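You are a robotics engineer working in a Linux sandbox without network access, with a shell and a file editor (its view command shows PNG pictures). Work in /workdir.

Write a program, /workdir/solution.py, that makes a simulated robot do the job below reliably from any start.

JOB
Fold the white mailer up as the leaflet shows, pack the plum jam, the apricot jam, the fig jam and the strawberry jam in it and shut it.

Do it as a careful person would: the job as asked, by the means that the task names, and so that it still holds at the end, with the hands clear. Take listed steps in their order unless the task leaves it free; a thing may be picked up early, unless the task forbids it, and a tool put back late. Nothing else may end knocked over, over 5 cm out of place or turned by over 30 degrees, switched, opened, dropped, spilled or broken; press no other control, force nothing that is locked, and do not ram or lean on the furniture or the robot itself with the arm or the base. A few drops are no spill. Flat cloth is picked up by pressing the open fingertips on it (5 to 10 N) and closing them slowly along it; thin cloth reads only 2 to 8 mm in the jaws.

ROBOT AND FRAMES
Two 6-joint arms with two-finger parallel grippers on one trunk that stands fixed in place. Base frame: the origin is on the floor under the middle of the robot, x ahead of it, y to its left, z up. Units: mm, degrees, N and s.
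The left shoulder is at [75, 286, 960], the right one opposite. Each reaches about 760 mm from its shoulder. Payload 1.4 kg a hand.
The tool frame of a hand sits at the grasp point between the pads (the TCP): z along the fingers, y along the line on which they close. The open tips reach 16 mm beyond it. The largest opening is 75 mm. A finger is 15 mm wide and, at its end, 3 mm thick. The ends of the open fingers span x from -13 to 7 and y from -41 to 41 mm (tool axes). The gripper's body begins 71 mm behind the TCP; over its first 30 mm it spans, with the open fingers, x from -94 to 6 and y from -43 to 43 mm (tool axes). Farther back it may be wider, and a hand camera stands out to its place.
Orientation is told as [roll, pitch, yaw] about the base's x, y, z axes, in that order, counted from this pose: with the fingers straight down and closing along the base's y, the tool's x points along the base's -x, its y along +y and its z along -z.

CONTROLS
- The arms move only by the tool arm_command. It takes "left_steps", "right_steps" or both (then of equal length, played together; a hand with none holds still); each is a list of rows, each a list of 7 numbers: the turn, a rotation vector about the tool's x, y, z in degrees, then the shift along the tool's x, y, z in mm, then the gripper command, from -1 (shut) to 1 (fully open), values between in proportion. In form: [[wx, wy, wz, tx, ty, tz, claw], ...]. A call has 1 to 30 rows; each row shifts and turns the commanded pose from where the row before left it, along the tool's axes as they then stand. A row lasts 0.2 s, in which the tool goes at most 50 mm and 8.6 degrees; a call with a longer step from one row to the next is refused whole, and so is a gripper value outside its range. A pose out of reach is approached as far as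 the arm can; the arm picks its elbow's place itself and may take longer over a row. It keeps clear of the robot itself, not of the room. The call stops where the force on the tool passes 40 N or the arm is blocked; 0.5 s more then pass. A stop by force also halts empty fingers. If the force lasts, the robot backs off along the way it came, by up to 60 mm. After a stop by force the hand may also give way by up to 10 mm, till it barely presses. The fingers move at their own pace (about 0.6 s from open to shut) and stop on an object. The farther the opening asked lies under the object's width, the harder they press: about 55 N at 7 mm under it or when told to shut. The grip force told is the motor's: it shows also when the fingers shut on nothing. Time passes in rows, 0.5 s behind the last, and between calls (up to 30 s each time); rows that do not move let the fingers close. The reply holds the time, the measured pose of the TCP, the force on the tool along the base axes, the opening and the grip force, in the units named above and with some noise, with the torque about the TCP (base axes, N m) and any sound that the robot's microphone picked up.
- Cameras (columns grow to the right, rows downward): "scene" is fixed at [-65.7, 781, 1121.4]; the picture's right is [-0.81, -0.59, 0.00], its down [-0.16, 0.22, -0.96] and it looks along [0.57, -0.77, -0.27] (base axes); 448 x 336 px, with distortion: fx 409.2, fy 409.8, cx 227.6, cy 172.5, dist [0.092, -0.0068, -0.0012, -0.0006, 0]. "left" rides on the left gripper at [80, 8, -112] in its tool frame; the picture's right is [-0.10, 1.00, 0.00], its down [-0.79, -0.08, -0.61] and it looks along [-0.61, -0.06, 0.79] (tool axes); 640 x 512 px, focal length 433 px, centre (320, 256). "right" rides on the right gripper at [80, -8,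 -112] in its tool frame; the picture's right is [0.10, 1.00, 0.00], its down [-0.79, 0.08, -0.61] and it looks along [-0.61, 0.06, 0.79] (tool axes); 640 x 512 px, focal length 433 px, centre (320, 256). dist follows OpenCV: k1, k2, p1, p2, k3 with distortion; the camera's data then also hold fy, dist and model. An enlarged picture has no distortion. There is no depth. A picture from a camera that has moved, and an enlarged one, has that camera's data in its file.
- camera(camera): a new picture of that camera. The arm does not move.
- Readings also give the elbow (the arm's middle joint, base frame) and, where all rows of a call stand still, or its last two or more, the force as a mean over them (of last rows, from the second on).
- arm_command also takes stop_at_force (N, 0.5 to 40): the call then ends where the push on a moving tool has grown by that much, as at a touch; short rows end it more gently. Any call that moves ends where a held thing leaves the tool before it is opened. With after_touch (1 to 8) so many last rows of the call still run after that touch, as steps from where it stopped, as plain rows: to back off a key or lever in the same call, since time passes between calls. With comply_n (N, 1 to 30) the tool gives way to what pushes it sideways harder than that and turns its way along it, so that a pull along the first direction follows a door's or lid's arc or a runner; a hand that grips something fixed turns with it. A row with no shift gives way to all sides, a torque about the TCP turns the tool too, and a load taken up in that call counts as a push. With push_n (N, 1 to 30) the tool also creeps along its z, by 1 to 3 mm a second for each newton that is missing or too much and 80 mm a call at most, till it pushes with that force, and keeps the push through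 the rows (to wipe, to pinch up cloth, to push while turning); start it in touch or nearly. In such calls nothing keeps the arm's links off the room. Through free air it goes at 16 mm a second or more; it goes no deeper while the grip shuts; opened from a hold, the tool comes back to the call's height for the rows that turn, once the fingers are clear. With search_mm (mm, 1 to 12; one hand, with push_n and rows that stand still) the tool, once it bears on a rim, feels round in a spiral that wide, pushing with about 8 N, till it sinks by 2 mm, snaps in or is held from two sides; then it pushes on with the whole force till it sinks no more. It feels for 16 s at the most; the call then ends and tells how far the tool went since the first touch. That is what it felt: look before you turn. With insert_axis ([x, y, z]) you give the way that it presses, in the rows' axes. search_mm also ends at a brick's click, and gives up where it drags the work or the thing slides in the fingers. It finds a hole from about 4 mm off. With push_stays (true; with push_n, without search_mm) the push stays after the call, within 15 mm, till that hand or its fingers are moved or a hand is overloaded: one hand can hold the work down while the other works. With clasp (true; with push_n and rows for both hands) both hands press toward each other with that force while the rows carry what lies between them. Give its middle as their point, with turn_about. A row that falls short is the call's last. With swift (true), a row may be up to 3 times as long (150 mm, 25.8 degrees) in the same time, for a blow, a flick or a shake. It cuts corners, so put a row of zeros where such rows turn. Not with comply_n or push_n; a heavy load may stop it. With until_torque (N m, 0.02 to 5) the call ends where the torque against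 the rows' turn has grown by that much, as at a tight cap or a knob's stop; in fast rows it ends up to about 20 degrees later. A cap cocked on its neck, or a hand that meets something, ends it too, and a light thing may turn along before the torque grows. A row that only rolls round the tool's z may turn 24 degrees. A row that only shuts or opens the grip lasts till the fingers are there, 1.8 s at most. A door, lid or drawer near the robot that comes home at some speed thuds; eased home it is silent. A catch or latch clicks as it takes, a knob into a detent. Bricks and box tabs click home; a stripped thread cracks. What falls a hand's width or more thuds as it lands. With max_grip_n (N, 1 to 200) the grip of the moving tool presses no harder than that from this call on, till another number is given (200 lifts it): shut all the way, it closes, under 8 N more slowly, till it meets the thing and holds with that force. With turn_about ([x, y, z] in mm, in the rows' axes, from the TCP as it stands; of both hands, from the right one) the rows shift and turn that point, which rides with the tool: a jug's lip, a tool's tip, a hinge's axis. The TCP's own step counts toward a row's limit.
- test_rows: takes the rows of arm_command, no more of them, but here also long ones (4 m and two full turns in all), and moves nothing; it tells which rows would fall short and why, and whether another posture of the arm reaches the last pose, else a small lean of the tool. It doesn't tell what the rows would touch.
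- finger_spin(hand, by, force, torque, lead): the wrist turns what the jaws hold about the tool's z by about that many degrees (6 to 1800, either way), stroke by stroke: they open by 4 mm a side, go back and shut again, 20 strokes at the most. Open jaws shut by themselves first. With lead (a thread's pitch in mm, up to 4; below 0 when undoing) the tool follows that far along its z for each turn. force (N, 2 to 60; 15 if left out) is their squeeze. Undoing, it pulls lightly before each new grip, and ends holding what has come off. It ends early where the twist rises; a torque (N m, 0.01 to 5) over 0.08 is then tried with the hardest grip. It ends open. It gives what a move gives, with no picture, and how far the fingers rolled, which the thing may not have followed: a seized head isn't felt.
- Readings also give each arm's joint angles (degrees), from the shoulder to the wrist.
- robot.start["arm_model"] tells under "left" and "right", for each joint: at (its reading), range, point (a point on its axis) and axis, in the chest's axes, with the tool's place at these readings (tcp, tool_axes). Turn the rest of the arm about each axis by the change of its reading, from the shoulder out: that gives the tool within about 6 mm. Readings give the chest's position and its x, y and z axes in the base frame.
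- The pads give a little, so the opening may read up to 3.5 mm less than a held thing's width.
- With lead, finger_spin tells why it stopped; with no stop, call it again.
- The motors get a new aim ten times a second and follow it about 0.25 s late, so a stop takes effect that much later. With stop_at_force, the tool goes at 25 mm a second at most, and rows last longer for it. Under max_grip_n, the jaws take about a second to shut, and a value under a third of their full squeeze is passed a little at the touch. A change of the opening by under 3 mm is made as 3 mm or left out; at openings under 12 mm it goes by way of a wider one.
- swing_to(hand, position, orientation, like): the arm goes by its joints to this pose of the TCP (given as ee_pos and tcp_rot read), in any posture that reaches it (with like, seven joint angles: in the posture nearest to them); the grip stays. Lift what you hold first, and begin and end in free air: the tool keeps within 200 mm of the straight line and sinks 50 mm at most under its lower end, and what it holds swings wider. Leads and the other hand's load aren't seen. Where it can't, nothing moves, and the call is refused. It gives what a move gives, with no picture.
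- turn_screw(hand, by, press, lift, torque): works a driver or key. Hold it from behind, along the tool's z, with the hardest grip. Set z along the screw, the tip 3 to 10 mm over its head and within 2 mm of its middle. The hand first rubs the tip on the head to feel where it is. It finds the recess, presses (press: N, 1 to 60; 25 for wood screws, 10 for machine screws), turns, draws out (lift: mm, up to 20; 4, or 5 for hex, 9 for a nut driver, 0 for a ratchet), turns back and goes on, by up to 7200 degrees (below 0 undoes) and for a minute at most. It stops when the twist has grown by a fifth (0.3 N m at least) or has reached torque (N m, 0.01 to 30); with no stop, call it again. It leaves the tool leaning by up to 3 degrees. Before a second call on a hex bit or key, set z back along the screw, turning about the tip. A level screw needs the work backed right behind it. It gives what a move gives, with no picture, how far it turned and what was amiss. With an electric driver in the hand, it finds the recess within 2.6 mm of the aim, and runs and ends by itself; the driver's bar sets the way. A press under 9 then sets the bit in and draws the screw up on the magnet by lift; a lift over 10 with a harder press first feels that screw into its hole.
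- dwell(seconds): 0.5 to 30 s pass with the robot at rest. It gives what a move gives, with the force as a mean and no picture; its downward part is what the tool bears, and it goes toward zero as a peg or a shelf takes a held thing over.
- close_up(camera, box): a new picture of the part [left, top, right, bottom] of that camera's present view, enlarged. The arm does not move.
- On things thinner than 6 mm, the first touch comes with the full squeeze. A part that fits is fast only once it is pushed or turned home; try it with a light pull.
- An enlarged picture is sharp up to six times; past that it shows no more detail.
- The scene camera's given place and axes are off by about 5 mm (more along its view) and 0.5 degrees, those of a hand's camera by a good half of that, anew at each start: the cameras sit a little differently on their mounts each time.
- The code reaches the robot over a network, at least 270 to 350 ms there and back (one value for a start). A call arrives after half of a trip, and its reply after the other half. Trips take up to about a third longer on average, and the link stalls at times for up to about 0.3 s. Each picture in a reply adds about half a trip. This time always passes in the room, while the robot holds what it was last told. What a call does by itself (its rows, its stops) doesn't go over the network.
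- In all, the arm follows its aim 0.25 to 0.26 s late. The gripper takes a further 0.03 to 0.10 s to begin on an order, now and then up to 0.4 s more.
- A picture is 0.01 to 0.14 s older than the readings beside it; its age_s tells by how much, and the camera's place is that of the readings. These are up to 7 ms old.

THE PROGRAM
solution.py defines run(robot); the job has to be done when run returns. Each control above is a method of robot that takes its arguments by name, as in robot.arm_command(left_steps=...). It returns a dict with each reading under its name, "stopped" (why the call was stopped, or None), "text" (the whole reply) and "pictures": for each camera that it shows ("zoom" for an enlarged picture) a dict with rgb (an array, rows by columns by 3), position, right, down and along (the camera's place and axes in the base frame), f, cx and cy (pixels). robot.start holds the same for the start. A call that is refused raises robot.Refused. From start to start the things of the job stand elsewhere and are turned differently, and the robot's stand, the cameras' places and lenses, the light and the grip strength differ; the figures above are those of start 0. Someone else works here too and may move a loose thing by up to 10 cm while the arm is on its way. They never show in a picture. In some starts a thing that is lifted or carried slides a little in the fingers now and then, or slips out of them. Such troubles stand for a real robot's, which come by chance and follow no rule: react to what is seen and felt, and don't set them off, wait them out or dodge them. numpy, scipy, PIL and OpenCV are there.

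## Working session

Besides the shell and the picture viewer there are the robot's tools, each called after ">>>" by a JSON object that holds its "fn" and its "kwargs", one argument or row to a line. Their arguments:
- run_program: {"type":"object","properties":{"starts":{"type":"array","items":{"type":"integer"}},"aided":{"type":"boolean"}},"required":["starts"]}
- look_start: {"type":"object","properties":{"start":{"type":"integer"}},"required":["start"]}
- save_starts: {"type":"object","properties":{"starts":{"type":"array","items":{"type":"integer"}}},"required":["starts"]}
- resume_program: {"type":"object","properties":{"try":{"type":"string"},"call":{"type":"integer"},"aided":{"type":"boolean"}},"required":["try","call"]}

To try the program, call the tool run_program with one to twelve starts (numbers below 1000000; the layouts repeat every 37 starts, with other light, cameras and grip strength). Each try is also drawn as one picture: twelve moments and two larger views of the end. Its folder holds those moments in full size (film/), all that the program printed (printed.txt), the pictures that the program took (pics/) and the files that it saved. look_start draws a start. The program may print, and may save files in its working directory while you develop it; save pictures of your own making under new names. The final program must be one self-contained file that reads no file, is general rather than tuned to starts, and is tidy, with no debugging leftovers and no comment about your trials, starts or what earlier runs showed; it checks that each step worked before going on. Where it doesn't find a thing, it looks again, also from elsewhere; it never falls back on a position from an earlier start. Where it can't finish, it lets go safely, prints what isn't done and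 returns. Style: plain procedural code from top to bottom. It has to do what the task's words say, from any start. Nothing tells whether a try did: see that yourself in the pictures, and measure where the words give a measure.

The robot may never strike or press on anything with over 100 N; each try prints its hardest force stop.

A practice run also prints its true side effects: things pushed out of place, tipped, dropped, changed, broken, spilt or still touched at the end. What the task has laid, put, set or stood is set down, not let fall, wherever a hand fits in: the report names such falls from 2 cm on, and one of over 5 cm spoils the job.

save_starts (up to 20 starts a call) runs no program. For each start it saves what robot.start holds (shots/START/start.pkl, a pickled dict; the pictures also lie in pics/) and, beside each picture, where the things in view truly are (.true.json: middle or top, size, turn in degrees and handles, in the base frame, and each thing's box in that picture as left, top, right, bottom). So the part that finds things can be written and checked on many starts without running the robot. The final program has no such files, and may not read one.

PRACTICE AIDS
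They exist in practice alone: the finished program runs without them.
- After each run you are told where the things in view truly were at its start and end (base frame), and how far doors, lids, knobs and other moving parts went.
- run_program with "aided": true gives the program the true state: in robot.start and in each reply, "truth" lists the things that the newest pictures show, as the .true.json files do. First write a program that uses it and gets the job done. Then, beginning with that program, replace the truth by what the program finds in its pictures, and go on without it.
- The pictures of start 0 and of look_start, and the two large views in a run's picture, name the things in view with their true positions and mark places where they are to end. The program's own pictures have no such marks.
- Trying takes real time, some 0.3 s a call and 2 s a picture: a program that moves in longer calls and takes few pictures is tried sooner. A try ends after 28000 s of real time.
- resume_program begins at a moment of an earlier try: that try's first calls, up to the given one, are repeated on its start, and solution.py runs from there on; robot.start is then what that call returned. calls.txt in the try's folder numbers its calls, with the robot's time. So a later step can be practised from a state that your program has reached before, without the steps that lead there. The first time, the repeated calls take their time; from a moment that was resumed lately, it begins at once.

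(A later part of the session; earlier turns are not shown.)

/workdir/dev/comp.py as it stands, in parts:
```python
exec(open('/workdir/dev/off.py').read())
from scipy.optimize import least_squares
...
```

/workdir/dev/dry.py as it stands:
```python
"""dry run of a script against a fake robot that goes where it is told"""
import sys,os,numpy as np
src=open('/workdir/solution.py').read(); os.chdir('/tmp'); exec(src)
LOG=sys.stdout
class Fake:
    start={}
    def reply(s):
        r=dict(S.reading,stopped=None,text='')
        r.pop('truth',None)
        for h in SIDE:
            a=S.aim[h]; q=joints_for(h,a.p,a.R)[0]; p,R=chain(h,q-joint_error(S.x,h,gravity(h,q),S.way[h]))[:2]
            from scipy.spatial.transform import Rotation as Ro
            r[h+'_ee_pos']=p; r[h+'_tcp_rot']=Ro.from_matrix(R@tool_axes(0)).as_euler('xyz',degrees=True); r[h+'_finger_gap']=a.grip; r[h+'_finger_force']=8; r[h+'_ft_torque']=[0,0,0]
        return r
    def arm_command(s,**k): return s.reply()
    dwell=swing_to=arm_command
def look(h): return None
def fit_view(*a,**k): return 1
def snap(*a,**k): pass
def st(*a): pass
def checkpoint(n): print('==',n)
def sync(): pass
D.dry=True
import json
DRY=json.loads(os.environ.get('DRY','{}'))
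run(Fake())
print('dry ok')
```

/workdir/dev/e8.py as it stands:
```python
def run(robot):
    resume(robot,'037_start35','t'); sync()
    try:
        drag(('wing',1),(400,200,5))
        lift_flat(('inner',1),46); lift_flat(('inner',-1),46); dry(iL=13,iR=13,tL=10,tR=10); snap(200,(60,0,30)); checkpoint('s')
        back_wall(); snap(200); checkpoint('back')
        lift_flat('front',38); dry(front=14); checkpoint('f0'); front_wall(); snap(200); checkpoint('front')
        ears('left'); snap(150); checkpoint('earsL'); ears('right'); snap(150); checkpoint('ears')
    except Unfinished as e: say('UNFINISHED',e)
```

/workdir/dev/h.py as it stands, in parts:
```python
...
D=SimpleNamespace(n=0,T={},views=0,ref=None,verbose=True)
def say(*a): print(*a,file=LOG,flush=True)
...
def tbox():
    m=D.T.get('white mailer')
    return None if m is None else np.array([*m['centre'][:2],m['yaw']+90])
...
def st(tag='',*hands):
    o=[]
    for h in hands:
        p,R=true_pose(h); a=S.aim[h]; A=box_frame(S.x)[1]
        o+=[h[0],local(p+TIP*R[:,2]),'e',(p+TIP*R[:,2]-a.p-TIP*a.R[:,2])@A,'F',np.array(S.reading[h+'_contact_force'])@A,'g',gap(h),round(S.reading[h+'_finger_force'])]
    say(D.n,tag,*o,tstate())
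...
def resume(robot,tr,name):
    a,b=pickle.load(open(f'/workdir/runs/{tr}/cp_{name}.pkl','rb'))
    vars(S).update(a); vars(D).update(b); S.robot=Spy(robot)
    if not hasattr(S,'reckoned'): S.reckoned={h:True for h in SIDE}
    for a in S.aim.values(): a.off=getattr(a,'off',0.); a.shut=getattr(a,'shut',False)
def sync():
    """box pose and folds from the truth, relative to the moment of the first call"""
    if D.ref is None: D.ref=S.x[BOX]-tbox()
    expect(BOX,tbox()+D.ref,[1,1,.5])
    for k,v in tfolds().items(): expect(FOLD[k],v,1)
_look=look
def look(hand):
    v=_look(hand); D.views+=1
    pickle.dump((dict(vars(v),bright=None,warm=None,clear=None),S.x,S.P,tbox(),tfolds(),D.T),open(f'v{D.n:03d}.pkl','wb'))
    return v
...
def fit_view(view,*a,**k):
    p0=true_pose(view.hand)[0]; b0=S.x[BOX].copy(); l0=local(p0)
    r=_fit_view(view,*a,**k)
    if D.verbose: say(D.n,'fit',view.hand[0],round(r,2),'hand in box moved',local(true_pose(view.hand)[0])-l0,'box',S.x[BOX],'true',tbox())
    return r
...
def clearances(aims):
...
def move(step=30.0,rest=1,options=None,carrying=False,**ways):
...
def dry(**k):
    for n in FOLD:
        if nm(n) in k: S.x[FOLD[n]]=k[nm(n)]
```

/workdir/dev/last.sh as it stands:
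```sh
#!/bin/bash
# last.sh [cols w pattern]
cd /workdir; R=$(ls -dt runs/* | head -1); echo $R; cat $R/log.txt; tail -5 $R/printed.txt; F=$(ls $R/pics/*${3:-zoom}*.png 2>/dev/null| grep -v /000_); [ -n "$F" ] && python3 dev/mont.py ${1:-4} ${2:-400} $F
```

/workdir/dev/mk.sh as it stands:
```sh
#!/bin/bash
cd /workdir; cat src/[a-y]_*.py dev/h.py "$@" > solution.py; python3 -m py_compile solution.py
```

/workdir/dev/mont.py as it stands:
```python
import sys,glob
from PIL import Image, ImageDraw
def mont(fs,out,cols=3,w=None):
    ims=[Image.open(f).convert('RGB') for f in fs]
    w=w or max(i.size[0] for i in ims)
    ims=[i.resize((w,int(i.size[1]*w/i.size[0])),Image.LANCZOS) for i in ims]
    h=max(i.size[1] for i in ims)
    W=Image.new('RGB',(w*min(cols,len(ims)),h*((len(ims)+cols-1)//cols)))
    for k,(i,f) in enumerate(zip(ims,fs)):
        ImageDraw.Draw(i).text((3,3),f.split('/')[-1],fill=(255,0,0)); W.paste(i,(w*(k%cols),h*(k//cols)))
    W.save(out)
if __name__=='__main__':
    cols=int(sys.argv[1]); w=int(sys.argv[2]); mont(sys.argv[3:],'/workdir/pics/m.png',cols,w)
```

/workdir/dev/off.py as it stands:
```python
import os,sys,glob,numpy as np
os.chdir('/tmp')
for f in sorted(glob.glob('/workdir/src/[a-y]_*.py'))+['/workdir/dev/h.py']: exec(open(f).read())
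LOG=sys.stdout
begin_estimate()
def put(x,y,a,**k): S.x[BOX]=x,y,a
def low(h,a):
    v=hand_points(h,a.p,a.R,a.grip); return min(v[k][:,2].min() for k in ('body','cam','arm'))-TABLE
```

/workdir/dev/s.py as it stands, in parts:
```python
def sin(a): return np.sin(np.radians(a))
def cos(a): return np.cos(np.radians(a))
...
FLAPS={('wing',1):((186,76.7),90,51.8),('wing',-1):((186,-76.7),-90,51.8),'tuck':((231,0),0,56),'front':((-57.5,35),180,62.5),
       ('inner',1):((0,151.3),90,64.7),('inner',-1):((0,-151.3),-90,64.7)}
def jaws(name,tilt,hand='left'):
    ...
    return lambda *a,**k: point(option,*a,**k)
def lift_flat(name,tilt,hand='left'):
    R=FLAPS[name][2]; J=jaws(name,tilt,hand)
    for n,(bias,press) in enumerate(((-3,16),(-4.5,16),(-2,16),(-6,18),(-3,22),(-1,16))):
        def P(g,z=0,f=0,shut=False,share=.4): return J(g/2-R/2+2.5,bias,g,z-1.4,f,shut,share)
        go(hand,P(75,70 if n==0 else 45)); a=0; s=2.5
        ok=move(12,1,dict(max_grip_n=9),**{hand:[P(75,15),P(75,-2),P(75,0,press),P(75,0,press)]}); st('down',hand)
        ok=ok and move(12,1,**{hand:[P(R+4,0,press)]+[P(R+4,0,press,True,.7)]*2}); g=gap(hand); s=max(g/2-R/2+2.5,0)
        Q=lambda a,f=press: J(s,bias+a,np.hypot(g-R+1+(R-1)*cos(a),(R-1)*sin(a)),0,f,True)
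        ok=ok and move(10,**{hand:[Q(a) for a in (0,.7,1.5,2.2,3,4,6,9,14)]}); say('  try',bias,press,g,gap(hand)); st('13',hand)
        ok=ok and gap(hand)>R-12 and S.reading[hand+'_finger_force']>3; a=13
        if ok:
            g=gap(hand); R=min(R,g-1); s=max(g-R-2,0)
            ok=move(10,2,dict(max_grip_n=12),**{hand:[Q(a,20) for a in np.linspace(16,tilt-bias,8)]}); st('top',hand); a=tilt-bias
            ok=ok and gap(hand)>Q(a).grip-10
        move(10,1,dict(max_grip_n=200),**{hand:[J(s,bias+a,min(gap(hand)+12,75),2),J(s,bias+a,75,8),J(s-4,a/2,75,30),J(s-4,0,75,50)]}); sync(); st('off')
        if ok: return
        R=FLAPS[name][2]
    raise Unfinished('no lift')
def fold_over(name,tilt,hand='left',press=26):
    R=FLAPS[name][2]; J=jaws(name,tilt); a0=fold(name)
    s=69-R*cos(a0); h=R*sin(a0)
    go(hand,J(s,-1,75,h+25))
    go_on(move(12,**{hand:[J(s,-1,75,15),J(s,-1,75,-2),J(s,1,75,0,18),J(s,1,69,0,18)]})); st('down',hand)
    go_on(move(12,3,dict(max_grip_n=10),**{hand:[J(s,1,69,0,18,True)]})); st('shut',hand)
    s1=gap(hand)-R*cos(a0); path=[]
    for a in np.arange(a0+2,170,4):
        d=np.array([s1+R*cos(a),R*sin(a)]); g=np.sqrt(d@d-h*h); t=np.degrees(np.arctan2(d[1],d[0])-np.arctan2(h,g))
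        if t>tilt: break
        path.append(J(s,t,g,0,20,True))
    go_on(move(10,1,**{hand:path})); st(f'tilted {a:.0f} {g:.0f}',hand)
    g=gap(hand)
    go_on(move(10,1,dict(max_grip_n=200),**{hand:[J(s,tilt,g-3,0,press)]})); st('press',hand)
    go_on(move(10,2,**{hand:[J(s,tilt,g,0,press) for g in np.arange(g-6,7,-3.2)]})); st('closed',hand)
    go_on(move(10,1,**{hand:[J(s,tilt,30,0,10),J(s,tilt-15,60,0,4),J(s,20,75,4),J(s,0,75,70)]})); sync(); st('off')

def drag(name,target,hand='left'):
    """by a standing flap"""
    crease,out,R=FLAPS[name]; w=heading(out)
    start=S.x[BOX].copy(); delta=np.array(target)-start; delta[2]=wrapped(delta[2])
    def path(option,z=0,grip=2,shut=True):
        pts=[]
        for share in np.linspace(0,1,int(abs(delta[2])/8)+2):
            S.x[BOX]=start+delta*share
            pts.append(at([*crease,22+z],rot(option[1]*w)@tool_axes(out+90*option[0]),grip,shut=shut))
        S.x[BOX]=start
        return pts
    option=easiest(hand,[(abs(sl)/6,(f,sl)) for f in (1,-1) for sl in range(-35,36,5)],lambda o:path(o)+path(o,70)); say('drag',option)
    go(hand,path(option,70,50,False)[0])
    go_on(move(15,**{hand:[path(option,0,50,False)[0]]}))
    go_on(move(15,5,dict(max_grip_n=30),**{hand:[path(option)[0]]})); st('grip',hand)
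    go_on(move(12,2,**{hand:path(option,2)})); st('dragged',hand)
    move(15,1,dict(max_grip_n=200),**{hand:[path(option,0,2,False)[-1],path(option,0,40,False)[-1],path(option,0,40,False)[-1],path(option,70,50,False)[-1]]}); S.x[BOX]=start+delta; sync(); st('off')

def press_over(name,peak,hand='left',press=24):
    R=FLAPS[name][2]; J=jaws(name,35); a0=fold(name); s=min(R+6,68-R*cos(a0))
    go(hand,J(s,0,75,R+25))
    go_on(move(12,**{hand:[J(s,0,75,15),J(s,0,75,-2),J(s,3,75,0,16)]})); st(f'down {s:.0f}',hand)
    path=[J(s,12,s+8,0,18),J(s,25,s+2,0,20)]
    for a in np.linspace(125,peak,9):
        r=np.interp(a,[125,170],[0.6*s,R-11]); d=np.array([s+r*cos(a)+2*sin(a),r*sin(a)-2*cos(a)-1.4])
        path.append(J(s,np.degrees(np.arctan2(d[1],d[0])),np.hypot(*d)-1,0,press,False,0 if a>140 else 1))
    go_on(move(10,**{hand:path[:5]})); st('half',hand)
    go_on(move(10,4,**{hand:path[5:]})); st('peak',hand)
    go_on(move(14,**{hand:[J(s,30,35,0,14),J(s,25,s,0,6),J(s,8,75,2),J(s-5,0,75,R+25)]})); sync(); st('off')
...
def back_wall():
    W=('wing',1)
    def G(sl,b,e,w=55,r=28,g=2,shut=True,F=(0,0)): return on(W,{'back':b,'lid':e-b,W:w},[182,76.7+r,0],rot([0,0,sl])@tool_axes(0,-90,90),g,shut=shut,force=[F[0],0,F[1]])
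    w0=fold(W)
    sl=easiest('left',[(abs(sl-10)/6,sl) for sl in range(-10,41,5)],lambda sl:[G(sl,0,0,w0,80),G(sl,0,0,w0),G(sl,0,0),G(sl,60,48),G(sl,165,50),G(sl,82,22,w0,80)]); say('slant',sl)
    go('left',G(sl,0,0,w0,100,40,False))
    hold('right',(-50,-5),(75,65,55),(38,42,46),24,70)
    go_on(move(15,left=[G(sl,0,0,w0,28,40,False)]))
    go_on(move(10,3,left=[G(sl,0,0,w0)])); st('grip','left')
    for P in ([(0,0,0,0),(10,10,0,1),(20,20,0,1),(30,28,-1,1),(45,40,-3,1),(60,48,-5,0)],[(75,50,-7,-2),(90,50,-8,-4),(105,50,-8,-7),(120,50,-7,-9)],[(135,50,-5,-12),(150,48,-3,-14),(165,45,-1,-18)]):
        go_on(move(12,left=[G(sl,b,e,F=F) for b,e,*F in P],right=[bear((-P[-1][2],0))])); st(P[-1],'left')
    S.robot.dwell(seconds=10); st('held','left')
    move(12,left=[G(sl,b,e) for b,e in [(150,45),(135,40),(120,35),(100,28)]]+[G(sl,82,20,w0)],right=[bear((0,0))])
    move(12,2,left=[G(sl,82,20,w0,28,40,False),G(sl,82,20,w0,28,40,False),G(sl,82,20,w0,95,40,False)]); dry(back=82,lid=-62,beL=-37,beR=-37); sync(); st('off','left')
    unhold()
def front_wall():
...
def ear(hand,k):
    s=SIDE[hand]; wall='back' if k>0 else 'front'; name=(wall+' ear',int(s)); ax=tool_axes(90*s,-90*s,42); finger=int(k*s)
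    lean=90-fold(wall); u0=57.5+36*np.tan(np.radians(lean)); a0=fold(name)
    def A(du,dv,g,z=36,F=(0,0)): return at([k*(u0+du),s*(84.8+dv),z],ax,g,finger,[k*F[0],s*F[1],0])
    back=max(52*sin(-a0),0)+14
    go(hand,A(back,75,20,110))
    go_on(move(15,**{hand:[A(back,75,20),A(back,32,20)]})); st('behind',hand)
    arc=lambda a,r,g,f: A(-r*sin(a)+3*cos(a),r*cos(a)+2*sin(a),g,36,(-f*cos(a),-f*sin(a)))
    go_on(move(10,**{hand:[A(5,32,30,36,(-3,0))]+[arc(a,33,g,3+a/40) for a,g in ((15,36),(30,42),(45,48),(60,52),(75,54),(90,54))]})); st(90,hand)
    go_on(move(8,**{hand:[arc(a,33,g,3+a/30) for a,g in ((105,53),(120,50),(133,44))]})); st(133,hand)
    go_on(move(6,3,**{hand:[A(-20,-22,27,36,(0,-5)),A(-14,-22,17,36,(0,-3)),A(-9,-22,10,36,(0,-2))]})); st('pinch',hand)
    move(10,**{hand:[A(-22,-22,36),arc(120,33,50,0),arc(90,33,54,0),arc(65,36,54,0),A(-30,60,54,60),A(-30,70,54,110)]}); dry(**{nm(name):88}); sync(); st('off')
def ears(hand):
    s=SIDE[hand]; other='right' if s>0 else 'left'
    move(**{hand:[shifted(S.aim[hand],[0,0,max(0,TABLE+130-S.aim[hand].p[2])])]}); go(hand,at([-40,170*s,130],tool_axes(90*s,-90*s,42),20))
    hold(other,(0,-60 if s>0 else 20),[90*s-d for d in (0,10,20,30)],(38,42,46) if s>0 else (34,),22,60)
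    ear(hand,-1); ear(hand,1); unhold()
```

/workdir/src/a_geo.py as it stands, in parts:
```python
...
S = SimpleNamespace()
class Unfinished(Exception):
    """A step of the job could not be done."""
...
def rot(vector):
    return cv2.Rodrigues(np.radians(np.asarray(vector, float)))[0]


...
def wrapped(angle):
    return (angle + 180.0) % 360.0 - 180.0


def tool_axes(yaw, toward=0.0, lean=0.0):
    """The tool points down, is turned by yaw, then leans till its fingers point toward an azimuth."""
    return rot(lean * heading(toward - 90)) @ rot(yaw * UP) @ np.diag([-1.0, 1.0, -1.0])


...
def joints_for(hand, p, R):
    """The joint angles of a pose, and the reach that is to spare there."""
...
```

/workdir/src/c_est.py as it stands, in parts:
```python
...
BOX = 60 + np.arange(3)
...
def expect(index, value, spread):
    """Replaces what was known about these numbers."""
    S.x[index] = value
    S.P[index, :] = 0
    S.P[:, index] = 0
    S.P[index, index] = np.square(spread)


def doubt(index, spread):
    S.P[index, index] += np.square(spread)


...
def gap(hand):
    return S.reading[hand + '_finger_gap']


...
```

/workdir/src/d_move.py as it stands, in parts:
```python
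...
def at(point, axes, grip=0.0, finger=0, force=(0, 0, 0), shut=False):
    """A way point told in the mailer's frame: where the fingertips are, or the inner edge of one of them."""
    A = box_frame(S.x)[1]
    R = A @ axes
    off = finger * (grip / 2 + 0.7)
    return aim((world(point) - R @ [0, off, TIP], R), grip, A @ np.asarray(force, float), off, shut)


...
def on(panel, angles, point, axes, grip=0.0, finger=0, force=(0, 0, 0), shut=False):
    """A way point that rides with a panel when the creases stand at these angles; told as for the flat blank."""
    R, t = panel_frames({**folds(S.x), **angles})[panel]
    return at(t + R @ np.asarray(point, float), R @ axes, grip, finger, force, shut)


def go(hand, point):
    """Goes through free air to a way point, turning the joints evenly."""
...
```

View /workdir/pics/m.png

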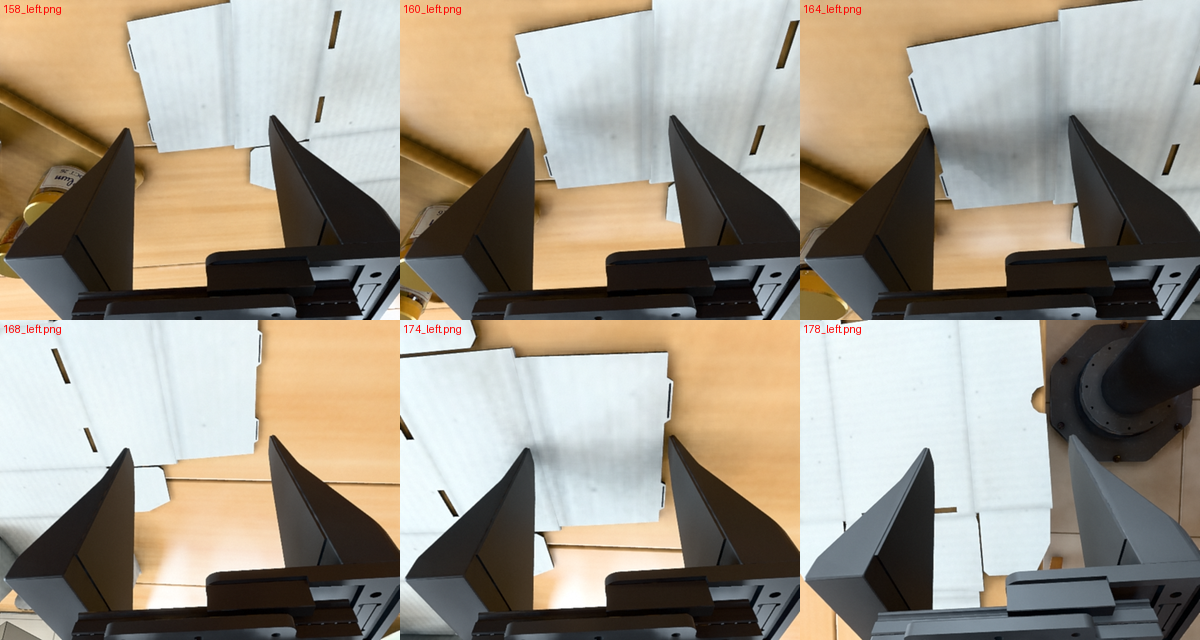

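```bash
cd /workdir; python3 - <<'E'
s=open('dev/s.py').read()
a=s.index('def lift_flat'); b=s.index('def fold_over')
s=s[:a]+'''def see(hand,spread=(4,4,1.5)):
    doubt(BOX,spread); return fit_view(look(hand))
def lift_flat(name,tilt,hand='left'):
    R=FLAPS[name][2]; J=jaws(name,tilt,hand); g0=R+5
    for n,(bias,press) in enumerate(((-2.6,16),(-4,16),(-1.5,16),(-5,18),(-3,22))):
        go(hand,J(65-R,-6,75,70)); see(hand); a=0; s=7
        ok=move(12,0,dict(max_grip_n=9),**{hand:[J(65-R,-6,75,20),J(65-R,-6,75,5),J(65-R,-6,75,3.5,4,share=-1),J(s,-6,g0,3,4,share=-1),J(s,-6,g0,3,4,share=-1),
            J(s,bias,g0,-1,press,share=.4),J(s,bias,g0,-1,press,share=.4)]}); st('down',hand)
        g=gap(hand)
        Q=lambda a,f=press: J(s,bias+a,np.hypot(g-R+1+(R-1)*cos(a),(R-1)*sin(a)),0,f,True)
        ok=ok and move(10,**{hand:[Q(a) for a in (0,0,.7,1.5,2.2,3,4,6,9,14)]}); say('  try',bias,press,g,gap(hand)); st('13',hand)
        ok=ok and gap(hand)>R-5 and S.reading[hand+'_finger_force']>3; a=13
        if ok:
            s+=gap(hand)-g; g=gap(hand)
            ok=move(10,2,dict(max_grip_n=12),**{hand:[Q(a,20) for a in np.linspace(16,tilt-bias,8)]}); st('top',hand); a=tilt-bias
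            ok=ok and gap(hand)>Q(a).grip-10
        g=gap(hand)
        move(10,1,dict(max_grip_n=200),**{hand:[J(s,bias+a,g,3),J(s,bias+a,min(g+14,75),4),J(s,bias+a,75,8),J(s-4,a/2,75,30),J(s-4,0,75,50)]}); sync(); st('off')
        if ok: return
    raise Unfinished('no lift')
'''+s[b:]
s=s.replace("('inner',1):((0,151.3),90,64.7),('inner',-1):((0,-151.3),-90,64.7)","('inner',1):((0,158),90,58),('inner',-1):((0,-158),-90,58)")
s=s.replace("    go(hand,J(s,-1,75,h+25))\n","    go(hand,J(s,-1,75,h+40)); see(hand)\n").replace("    go(hand,J(s,0,75,R+25))\n","    go(hand,J(s,0,75,R+25)); see(hand)\n")
s=s.replace("    go(hand,path(option,70,50,False)[0])\n","    go(hand,path(option,70,50,False)[0]); see(hand); start=S.x[BOX].copy(); delta=np.array(target)-start; delta[2]=wrapped(delta[2])\n")
s=s.replace("    go('left',G(sl,0,0,w0,100,40,False))\n","    go('left',G(sl,0,0,w0,100,40,False)); see('left')\n")
s=s.replace("    go(hand,A(back,75,20,110))\n","    go(hand,A(back,75,20,110)); see(hand)\n")
open('dev/s.py','w').write(s)
s=open('dev/h.py').read()
s=s.replace("""    expect(BOX,tbox()+D.ref,[1,1,.5])
""","""    S.x[BOX]=tbox()+D.ref; doubt(BOX,[1,1,.5])
""")
s=s.replace("    if D.verbose: say(D.n,'fit'","    if r>.25 and D.ref is not None: D.ref=S.x[BOX]-tbox()\n    if D.verbose: say(D.n,'fit'")
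open('dev/h.py','w').write(s)
s=open('dev/e8.py').read()
s=s.replace("'037_start35','t'","'039_start35','d'").replace("        drag(('wing',1),(400,200,5))\n","")
open('dev/e8.py','w').write(s)
E
dev/mk.sh dev/s.py dev/e8.py; python3 dev/dry.py | tail -5
```

```text
   margin right [378.3  12.4 911.9] (array([ 27. ,  24.6, 108.6,  28.6,  51.5, 117.9]), np.float64(166.7013095752942))
holder (-90.0, 34)
   margin right [306.9  15.7 891.9] (array([ 33.5,  15.2, 128.1,  13.8,  53.8, 125.5]), np.float64(236.02164239141496))
UNFINISHED the right arm cannot reach where it has to go
dry ok
```

>>> {"fn": "resume_program", "kwargs": {
  "try": "039_start35",
  "call": 118,
  "aided": true
}}

```text
start 35: the program ran to its end; ended at 442 s after 24 calls; force stops 1, the hardest at 41 N; side effects: jam box is still touched; jam box front is still touched; jam box left dust is still touched; picture: runs/040_start35/film.png
truly, at the start (base frame, mm): white mailer middle [388.0, 149.0, 771.0], turned -86.0 degrees; plum jam middle [497.0, -108.0, 799.0], turned -120.0 degrees; white mailer inside top [392.0, 149.0, 773.0], turned -86.0 degrees; apricot jam middle [443.0, -167.0, 799.0], turned -144.0 degrees; fig jam middle [502.0, -221.0, 799.0], turned -120.0 degrees; strawberry jam middle [556.0, -162.0, 799.0], turned -144.0 degrees; white mailer front wall middle [300.0, 142.0, 771.0], turned to 0.0 degrees (shut 90.0, open 0.0); white mailer right front ear middle [309.0, 32.0, 771.0], turned to -0.0 degrees (shut 90.0, open 0.0); white mailer right inner wall middle [402.0, -40.0, 771.0], turned to 0.0 degrees (shut 90.0, open 0.0); white mailer right wall top middle [400.0, -6.0, 771.0], turned to 0.0 degrees (shut 90.0, open 0.0); white mailer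 right outer wall middle [397.0, 29.0, 771.0], turned to -0.0 degrees (shut 90.0, open 0.0); jam tray middle [499.0, -164.0, 776.0], turned -132.0 degrees; white mailer left front ear middle [293.0, 252.0, 771.0], turned to -0.0 degrees (shut 90.0, open 0.0); white mailer left outer wall middle [379.0, 268.0, 771.0], turned to -0.0 degrees (shut 90.0, open 0.0); white mailer back wall middle [477.0, 155.0, 771.0], turned to -0.0 degrees (shut 90.0, open 0.0); white mailer right back ear middle [484.0, 45.0, 771.0], turned to 0.0 degrees (shut 90.0, open 0.0)
truly, at the end (base frame, mm): white mailer middle [403.0, 191.0, 771.0], turned -86.0 degrees; plum jam middle [497.0, -108.0, 799.0], turned -120.0 degrees; white mailer inside top [407.0, 191.0, 773.0], turned -86.0 degrees; apricot jam middle [443.0, -167.0, 799.0], turned -144.0 degrees; fig jam middle [502.0, -221.0, 799.0], turned -120.0 degrees; strawberry jam middle [556.0, -162.0, 799.0], turned -144.0 degrees; white mailer left lid wing middle [452.0, 285.0, 891.0], turned to 54.4 degrees (shut 90.0, open 0.0); white mailer front wall middle [314.0, 185.0, 771.0], turned to 0.0 degrees (shut 90.0, open 0.0); white mailer right front ear middle [323.0, 75.0, 772.0], turned to 0.6 degrees (shut 90.0, open 0.0); white mailer back wall middle [453.0, 195.0, 802.0], turned to 103.0 degrees (shut 90.0, open 0.0); white mailer left back ear middle [445.0, 305.0, 801.0], turned to 0.8 degrees (shut 90.0, open 0.0); white mailer right outer wall middle [411.0, 71.0, 772.0], turned to 0.1 degrees (shut 90.0, open 0.0); white mailer lid middle [475.0, 196.0, 881.0], turned to -44.0 degrees (shut 90.0, open 0.0); white mailer tuck flap middle [477.0, 196.0, 938.0], turned to 102.2 degrees (shut 90.0, open 0.0); white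 mailer right back ear middle [461.0, 85.0, 801.0], turned to 0.3 degrees (shut 90.0, open 0.0); white mailer right wall top middle [414.0, 37.0, 772.0], turned to -0.1 degrees (shut 90.0, open 0.0)
truly, parts that move: white mailer front wall turns from 90 (shut) to 0 (open) degrees: 0 at the start, 0 to 0 on the way, 0 at the end; white mailer right front ear turns from 90 (shut) to 0 (open) degrees: -0 at the start, -0 to 0.7 on the way, 0.6 at the end; white mailer right inner wall turns from 90 (shut) to 0 (open) degrees: 0 at the start, 0 to 46.9 on the way, 21.3 at the end; white mailer right wall top turns from 90 (shut) to 0 (open) degrees: 0 at the start, -0.2 to 1.2 on the way, -0.1 at the end; white mailer right outer wall turns from 90 (shut) to 0 (open) degrees: -0 at the start, -0.1 to 0.1 on the way, 0.1 at the end; white mailer left front ear turns from 90 (shut) to 0 (open) degrees: -0 at the start, -0 to 0.9 on the way, 0.8 at the end; white mailer left outer wall turns from 90 (shut) to 0 (open) degrees: -0 at the start, -0.2 to -0 on the way, 0 at the end; white mailer back wall turns from 90 (shut) to 0 (open) degrees: -0 at the start, -0.1 to 103.6 on the way, 103 at the end
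```

```bash
cd /workdir; dev/last.sh 3 420 | cut -c1-190
```

```text
runs/040_start35
iL option (-1, 0)
120 fit l 0.87 hand in box moved [ 0.2 -4.  -0.3] box [399.8 199.    5.3] true [401. 189.   5.]
121 down l [ -1.4 189.5  -2.5] e [-1.4  6.4 -2.8] F [ 0.3  4.3 16.9] g 63.0 0 wL=88 wR=92? tuck=102 B[401. 189.   5.]
  try -2.6 16 63.0 54.9
122 13 l [ -1.4 186.2   6. ] e [-1.4  3.8 -3.1] F [ 0.4  1.2 12.1] g 54.9 11 iL=13 wL=88 wR=92? tuck=102 B[401. 189.   5.]
123 top l [ -1.8 176.8  20.2] e [-1.8 -2.2 -3.1] F [ 2.4 -2.1 21.4] g 54.9 10 iL=47 wL=88 wR=92? tuck=102 B[401. 189.   5.]
124 off iL=22 wL=88 wR=92? tuck=102 B[402. 188.   5.]
iR option (1, 5)
126 fit l 0.86 hand in box moved [ 0.5  6.3 -1.7] box [401.9 193.    5. ] true [402. 188.   5.]
127 down l [  -2.1 -187.    -2.7] e [-2.1 -3.8 -3.3] F [ 1.1 -3.9 15.9] g 62.4 0 iL=22? wL=88? wR=92 tuck=102? B[402. 188.   5.]
  try -2.6 16 62.4 58.2
128 13 l [  -2.5 -184.2    5.5] e [-2.5 -2.  -3.9] F [ 0.5 -2.  12.8] g 58.2 8 iR=13 iL=22? wL=88? wR=92 tuck=102? B[402. 188.   5.]
129 top l [  -4.5 -173.4   19.1] e [-4.5  2.3 -5.3] F [ 0.5 -2.6 17.7] g 57.1 10 iR=47 iL=22? wL=88? wR=92 tuck=102? B[402. 189.   5.]
130 off iR=21 iL=22? wL=88? wR=92 tuck=102? B[402. 190.   4.]
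== checkpoint s call 131
slant 15
133 fit l 0.84 hand in box moved [-5.6  1.6  2.8] box [408.7 192.6   4.5] true [402. 190.   4.]
holder (75, 38)
137 hold r [-58.7 -14.   -8. ] e [ -8.7  -9.  -10.8] F [-0.7 -0.9 25.5] g 70.0 0 iR=21? iL=22? wL=88 wR=92? tuck=102 B[403. 191.   4.]
139 grip l [181.8  82.   28. ] e [-0.2  4.4 -1.4] F [4.1 1.2 6.6] g 2.2 50 iR=21? iL=22? wL=89 wR=92? tuck=102 B[403. 191.   4.]
140 (60, 48, -5, 0) l [113.5  97.1 113.8] e [ 0.3  4.4 -3.2] F [ 5.2 -0.3 -3.5] g 2.2 49 iR=21? back=53 iL=22? wL=57 lid=-4 wR=92? tuck=102 B[403. 191.   4.]
141 (120, 50, -7, -9) l [ 48.5  96.  121.4] e [0.5 3.2 3.6] F [ 2.9  2.7 10.5] g 2.2 50 iR=21? back=101 iL=22? wL=56 lid=-43 wR=92? tuck=102 B[403. 191.   4.]
   !! 142 stopped in row 7 (left hand): the force on the tool passed its limit at 41 N (the readings [3.7, -1.5, 5.0] [0.6, -2.8, 9.6]
UNFINISHED stopped
```

View /workdir/pics/m.png

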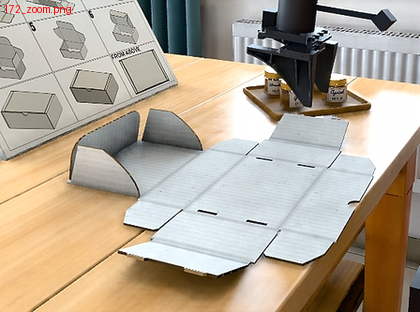

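```bash
cd /workdir; cat runs/028_start35/log.txt | tail -22 | cut -c1-170; echo; cat runs/029_start35/log.txt | cut -c1-170; grep -n "def back" -A16 dev/s_old.py | cut -c1-220; ls runs/040_start35/film
```

```text
38 down l [180.9  98.4  -1.3] e [-5.1  0.7 -2.7] F [-0.9 -0.2 16.7] g 74.8 0  B[388. 149.   4.]
39 close l [180.9  98.5  -1.6] e [-5.1  0.8 -3. ] F [-3.   1.2 15.6] g 57.1 6 wL=2 B[387. 146.   4.]
40 shut l [179.7  98.7  -2.9] e [-6.3  1.  -4.3] F [-2.5  1.5 22.5] g 57.1 6 wL=2 B[388. 146.   4.]
41 tilt l [182.9  84.9  22. ] e [-3.1  0.7 -4.9] F [ 0.8 -0.2 14.9] g 49.3 8 wL=64 B[388. 146.   3.]
42 off l [183.9 107.9  80.2] e [-2.1  1.8 -2.5] F [ 4.  -0.7  1.2] g 75.0 0 wL=29 B[388. 146.   3.]
45 hold r [-26.3 -18.   -7.7] e [ -6.3  -8.  -10.5] F [-2.6 -3.7 25.6] g 0.0 38 wL=29 B[388. 147.   3.]
46 at l [180.3 100.3  14. ] e [-1.7  0.9 -3.8] F [ 2.6  0.4 -0.5] g 25.8 0 wL=29 B[388. 147.   3.]
48 grip l [180.8  99.7  14.7] e [-1.2  0.3 -3.1] F [-0.9  0.6 -0.1] g 2.2 50 wL=36 B[389. 147.   3.]
49 (30, 0) l [156.8 102.8  68.2] e [-0.2  3.5 -9.7] F [ 0.5 -0.6 -4.4] g 2.2 50 back=24 wL=38 lid=4 B[387. 148.   4.]
50 (60, 0) l [107.1 101.3 110.1] e [ 1.6  1.9 -7.3] F [ 1.6  0.3 -2.8] g 2.2 50 back=55 wL=36 lid=5 B[386. 149.   5.]
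51 (90, -30) l [ 81.4 105.9 119.3] e [ 7.4  6.5 -6.6] F [ 4.7 -0.3 -8.2] g 2.2 50 back=71 wL=36 lid=-11 B[381. 153.   9.]
52 (120, -60) l [ 57.2 108.5 121.8] e [14.7  9.1  4.3] F [ 5.8 -0.5 -0.5] g 2.2 50 back=82 wL=36 lid=-16 B[373. 157.  14.]
   near 53 {'l cam-table': 5}
   margin left [352.8 274.6 863.7] (array([ -26.7,   34.9,  170. , -105.1,   26.3,   15.1]), np.float64(409.4135740576153))

38 down l [180.8  98.5  -1.3] e [-5.2  0.8 -2.7] F [-3.1 -0.9 14.6] g 75.0 0  B[388. 149.   4.]
39 close l [180.7  98.9  -1.4] e [-5.3  1.2 -2.8] F [-1.8  1.5 14.9] g 57.7 9  B[388. 147.   4.]
40 shut l [179.7  99.3  -3. ] e [-6.3  1.6 -4.4] F [-1.5  0.7 23.1] g 57.7 9  B[388. 147.   4.]
41 tilt l [182.7  85.1  21.9] e [-3.3  1.1 -5.2] F [-1.2  0.7 14.8] g 49.3 8 wL=62 B[388. 147.   3.]
42 off l [184.6 107.3  80.2] e [-1.4  1.6 -2.5] F [ 2.8 -0.5 -0.1] g 75.0 0 wL=29 B[388. 147.   3.]
== checkpoint w call 42
45 hold r [-43.7  -9.6 -11.6] e [ -7.7  -9.6 -14.4] F [-3.  -4.5 27.8] g 70.0 0 wL=29 B[388. 147.   3.]
46 at l [182.6 100.5  22.2] e [0.6 1.7 3.6] F [-0.7 -0.7  1.4] g 30.5 0 wL=29 B[388. 147.   3.]
47 grip l [183.6 101.4  20. ] e [1.6 2.7 1.4] F [-1.4  1.5  0.6] g 2.2 50 wL=38 B[389. 147.   3.]
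48 (30, 28, -1, 1) l [159.6 102.1  75.3] e [ 2.5  5.6 -3.9] F [ 5.1 -2.1 -3.5] g 2.2 50 back=25 wL=46 lid=4 B[389. 147.   3.]
49 (60, 45, -5, 0) l [121.   99.6 110.3] e [ 2.5  3.1 -3.2] F [ 6.8 -2.  -2.6] g 2.2 50 back=53 wL=46 lid=-7 B[388. 147.   3.]
50 (90, 45, -6, -4) l [ 93.5 101.1 120.2] e [ 6.5  4.6 -1.7] F [ 8.5 -1.9  1.1] g 2.2 50 back=74 wL=46 lid=-24 B[388. 148.   4.]
51 (120, 42, -5, -8) l [ 65.7  99.2 118.4] e [7.3 2.7 6.6] F [ 4.   0.6 10.2] g 2.2 50 back=100 wL=45 lid=-50 B[388. 148.   4.]
52 (152, 40, -3, -11) l [38.4 99.  89.8] e [2.1 2.5 4.1] F [-1.6  8.5 17.2] g 2.2 50 back=143 beR=-14 beL=-14 wL=43 lid=-103 B[388. 148.   4.]
54 back l [109.9 100.5 107.9] e [ 1.1  4.  -1.8] F [-1.8 -0.2 -2.8] g 2.2 50 back=83 beR=-18? beL=-8 wL=46 lid=-57 B[388. 148.   4.]
55 off l [ 94.1 133.5 139.3] e [ 2.   0.3 -3.2] F [-0.5 -0.7 -1. ] g 40.0 0 back=67 beR=-8 beL=-8 wL=30 lid=-57? B[388. 148.   4.]
== checkpoint b call 57
25:def back_wall():
26-    W=('wing',1); ax=rot([0,0,14])@tool_axes(0,-90,90)
27-    G=lambda b,e,r=28,g=2,shut=True,w=45,F=(0,0): on(W,{'back':b,'lid':e-b,W:w},[182,76.7+r,0],ax,g,shut=shut,force=[F[0],0,F[1]])
28-    go('left',shifted(G(0,0,70,30,False,38),[0,0,40]))
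29-    hold('right',(-50,-5),75,38,24,grip=70)
30-    move(10,left=[G(0,0,66,30,False,38),G(0,0,28,30,False,38)])
31-    move(10,3,left=[G(0,0,w=38)]); st('grip','left')
32-    for P in ([(10,10,0,1),(20,20,0,1),(30,28,-1,1),(45,40,-3,1),(60,48,-5,0)],[(75,50,-7,-2),(90,50,-8,-4),(105,50,-8,-7),(120,50,-7,-9)],[(135,50,-5,-12),(150,50,-3,-14),(165,50,-1,-18)]):
33-        move(12,left=[G(b,e,F=F) for b,e,*F in P],right=[bear((-P[-1][2],0))]); st(P[-1],'left')
34-    S.robot.dwell(seconds=10); st('held','left')
35-    move(12,left=[G(b,e) for b,e in [(150,45),(135,40),(120,35),(100,30),(80,25)]],right=[bear((0,0))])
36-    move(12,2,left=[G(80,25,28,40,False),G(80,25,80,40,False)]); dry(back=80,lid=-55,wL=30); sync(); st('off','left')
37-    unhold()
38-def front_wall():
39-    pinch_lift('left',(-57.5,35),180,62.5,-90,38)
40-    def arc(a,f=0,r=50,t=25,o=3.4):
41-        c,s=np.cos(np.radians(a)),np.sin(np.radians(a))
00_339s.png
01_339s.png
02_359s.png
03_359s.png
04_383s.png
05_383s.png
06_406s.png
07_406s.png
08_428s.png
09_428s.png
10_442s.png
11_442s.png
```

View /workdir/runs/040_start35/film.png

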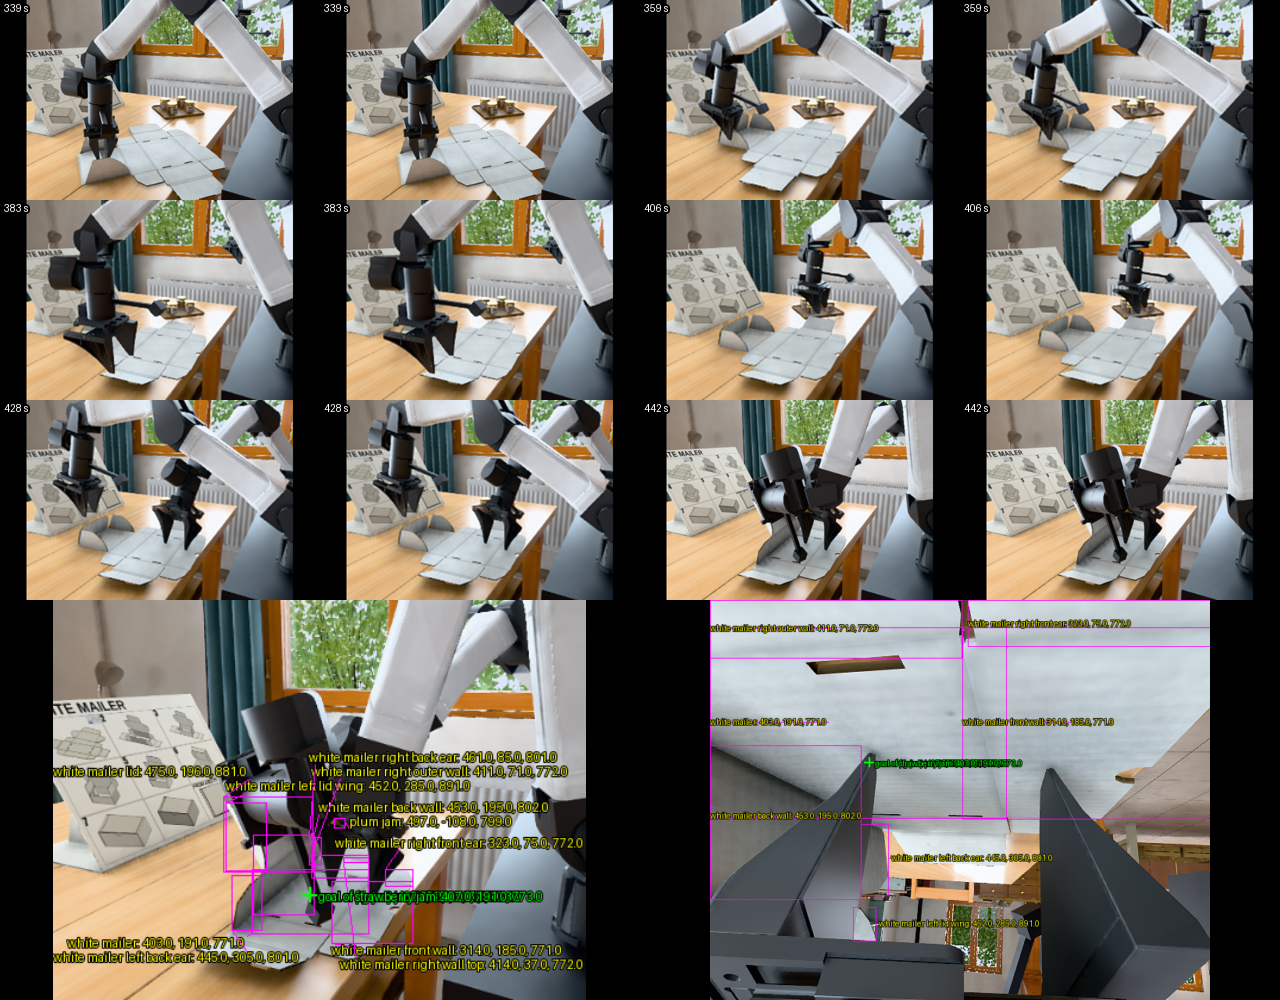

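```bash
cd /workdir; cat > /tmp/a.py <<'E'
exec(open('/workdir/dev/off.py').read()); exec(open('/workdir/dev/s.py').read())
put(403,191,4); dry(wL=55,wR=92,tuck=102,iL=22,iR=21)
W=('wing',1)
def G(sl,b,e,w=55,r=28,g=2,shut=True,F=(0,0)): return on(W,{'back':b,'lid':e-b,W:w},[182,76.7+r,0],rot([0,0,sl])@tool_axes(0,-90,90),g,shut=shut,force=[F[0],0,F[1]])
H=at([-50,-5,2.8],tool_axes(75,75,38),70)
for w in (55,45):
 for b,e in ((105,50),(120,50),(135,50),(150,48),(165,45)):
    dry(back=b-17,lid=e+8-b+17,wL=w); a=G(15,b,e,w)
    c=clearances({'left':a,'right':H}); print(w,b,{k:round(v) for k,v in c.items() if v<45},joints_for('left',a.p,a.R)[0])
E
python3 /tmp/a.py; python3 - <<'E'
from PIL import Image
im=Image.open('/workdir/runs/040_start35/film/11_442s.png'); print(im.size); im.resize((im.width*2,im.height*2),Image.LANCZOS).save('/workdir/pics/z.png')
E
```

```text
55 105 {'r cam-feR': 39, 'r cam-table': 32} [-17.7   9.4 146.2 -38.9  43.8   2.9]
55 120 {'r cam-feR': 39, 'r cam-table': 32} [-18.5   8.1 149.9 -41.1  43.1   2.4]
55 135 {'r body-lid': 38, 'r cam-feR': 39, 'r cam-table': 32} [-19.2   8.5 153.4 -44.5  42.5   2. ]
55 150 {'l cam-table': 41, 'r body-wR': 15, 'r cam-feR': 39, 'r cam-table': 32} [-19.5  10.  154.4 -44.5  42.5   1.1]
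55 165 {'l cam-table': 31, 'r body-wR': 0, 'r cam-feR': 39, 'r cam-table': 32} [-19.3  12.7 153.7 -42.9  43.1   0.2]
45 105 {'l cam-iL': 45, 'r cam-feR': 39, 'r cam-table': 32} [-22.1  16.9 140.6 -39.1  30.3   2.8]
45 120 {'r cam-feR': 39, 'r cam-table': 32} [-23.   16.  144.3 -41.   29.5   1.9]
45 135 {'l cam-table': 40, 'r body-lid': 38, 'r cam-feR': 39, 'r cam-table': 32} [-23.8  16.4 147.5 -43.9  28.8   1.1]
45 150 {'l cam-table': 30, 'r body-wR': 15, 'r cam-feR': 39, 'r cam-table': 32} [-24.2  17.8 148.4 -42.9  28.8  -0.5]
45 165 {'l cam-table': 20, 'r body-wR': 0, 'r cam-feR': 39, 'r cam-table': 32} [-24.1  20.3 147.5 -40.3  29.5  -2.1]
(640, 400)
```

View /workdir/pics/z.png

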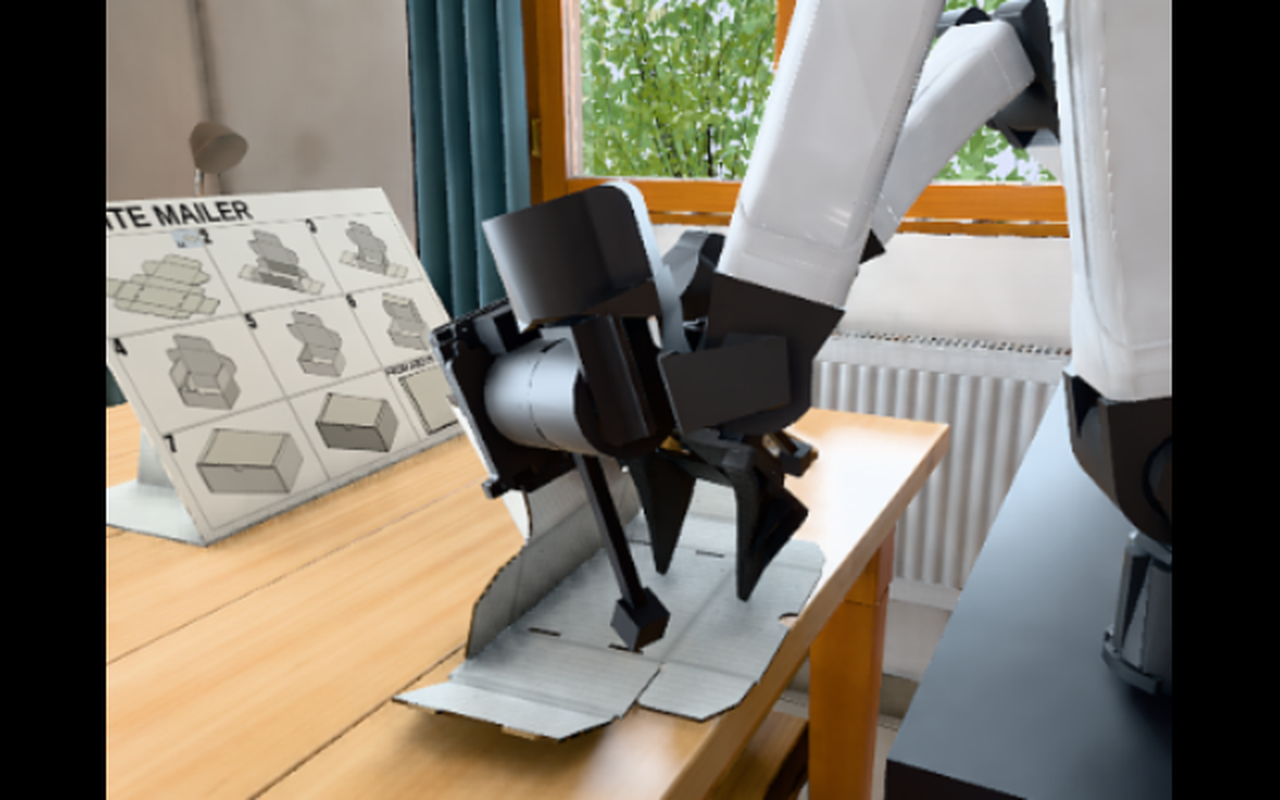

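```bash
cd /workdir; python3 - <<'E'
s=open('dev/s.py').read()
s=s.replace("def G(sl,b,e,w=55,","def G(sl,b,e,w=45,")
s=s.replace("([(0,0,0,0),(10,10,0,1),(20,20,0,1),(30,28,-1,1),(45,40,-3,1),(60,48,-5,0)],[(75,50,-7,-2),(90,50,-8,-4),(105,50,-8,-7),(120,50,-7,-9)],[(135,50,-5,-12),(150,48,-3,-14),(165,45,-1,-18)])",
"([(0,0,0,0),(10,10,0,1),(20,20,0,1),(30,26,-1,1),(45,33,-3,1),(60,35,-5,0)],[(75,35,-7,-2),(90,33,-8,-4),(105,32,-9,-6),(120,32,-8,-8)],[(135,32,-6,-10),(148,32,-4,-12),(160,32,-2,-15)])")
s=s.replace("G(sl,60,48),G(sl,165,50)","G(sl,60,35),G(sl,160,32)").replace("[(150,45),(135,40),(120,35),(100,28)]","[(150,32),(135,30),(120,28),(100,24)]")
open('dev/s.py','w').write(s)
E
cat > dev/e8.py <<'E'
def run(robot):
    resume(robot,'040_start35','s'); sync()
    try:
        back_wall(); snap(200); checkpoint('back')
        lift_flat('front',38); dry(front=14); checkpoint('f0'); front_wall(); snap(200); checkpoint('front')
        ears('left'); snap(150); checkpoint('earsL'); ears('right'); snap(150); checkpoint('ears')
    except Unfinished as e: say('UNFINISHED',e)
E
dev/mk.sh dev/s.py dev/e8.py; python3 dev/dry.py | head -22
```

```text
slant 15
holder (75, 38)
== back
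front option (-1, 35)
  try -2.6 16 67.5 67.3374208445177
   near 151 {'l body-iL': 5}
== f0
   near 153 {'l stand': -8}
holder (90, 38)
   near 156 {'r body-wR': -1}
   near 157 {'r body-wR': -1}
   margin left [256.9 232.6 791. ] (array([ 24.3, -15. , 173.2, -10.6,  84.3, -55.2]), np.float64(423.56855389299596))
   near 158 {'r body-wR': -1}
   near 159 {'r body-wR': -1}
   near 160 {'r body-wR': -1}
   near 161 {'r body-wR': -1}
   near 162 {'r body-wR': -1}
== front
holder (90.0, 38)
   margin left [508.4 373.3 891.9] (array([-26.3,  66. ,  40.3,  92.6,  51.8,  61. ]), np.float64(13.769527176898237))
UNFINISHED the left arm cannot reach where it has to go
dry ok
```

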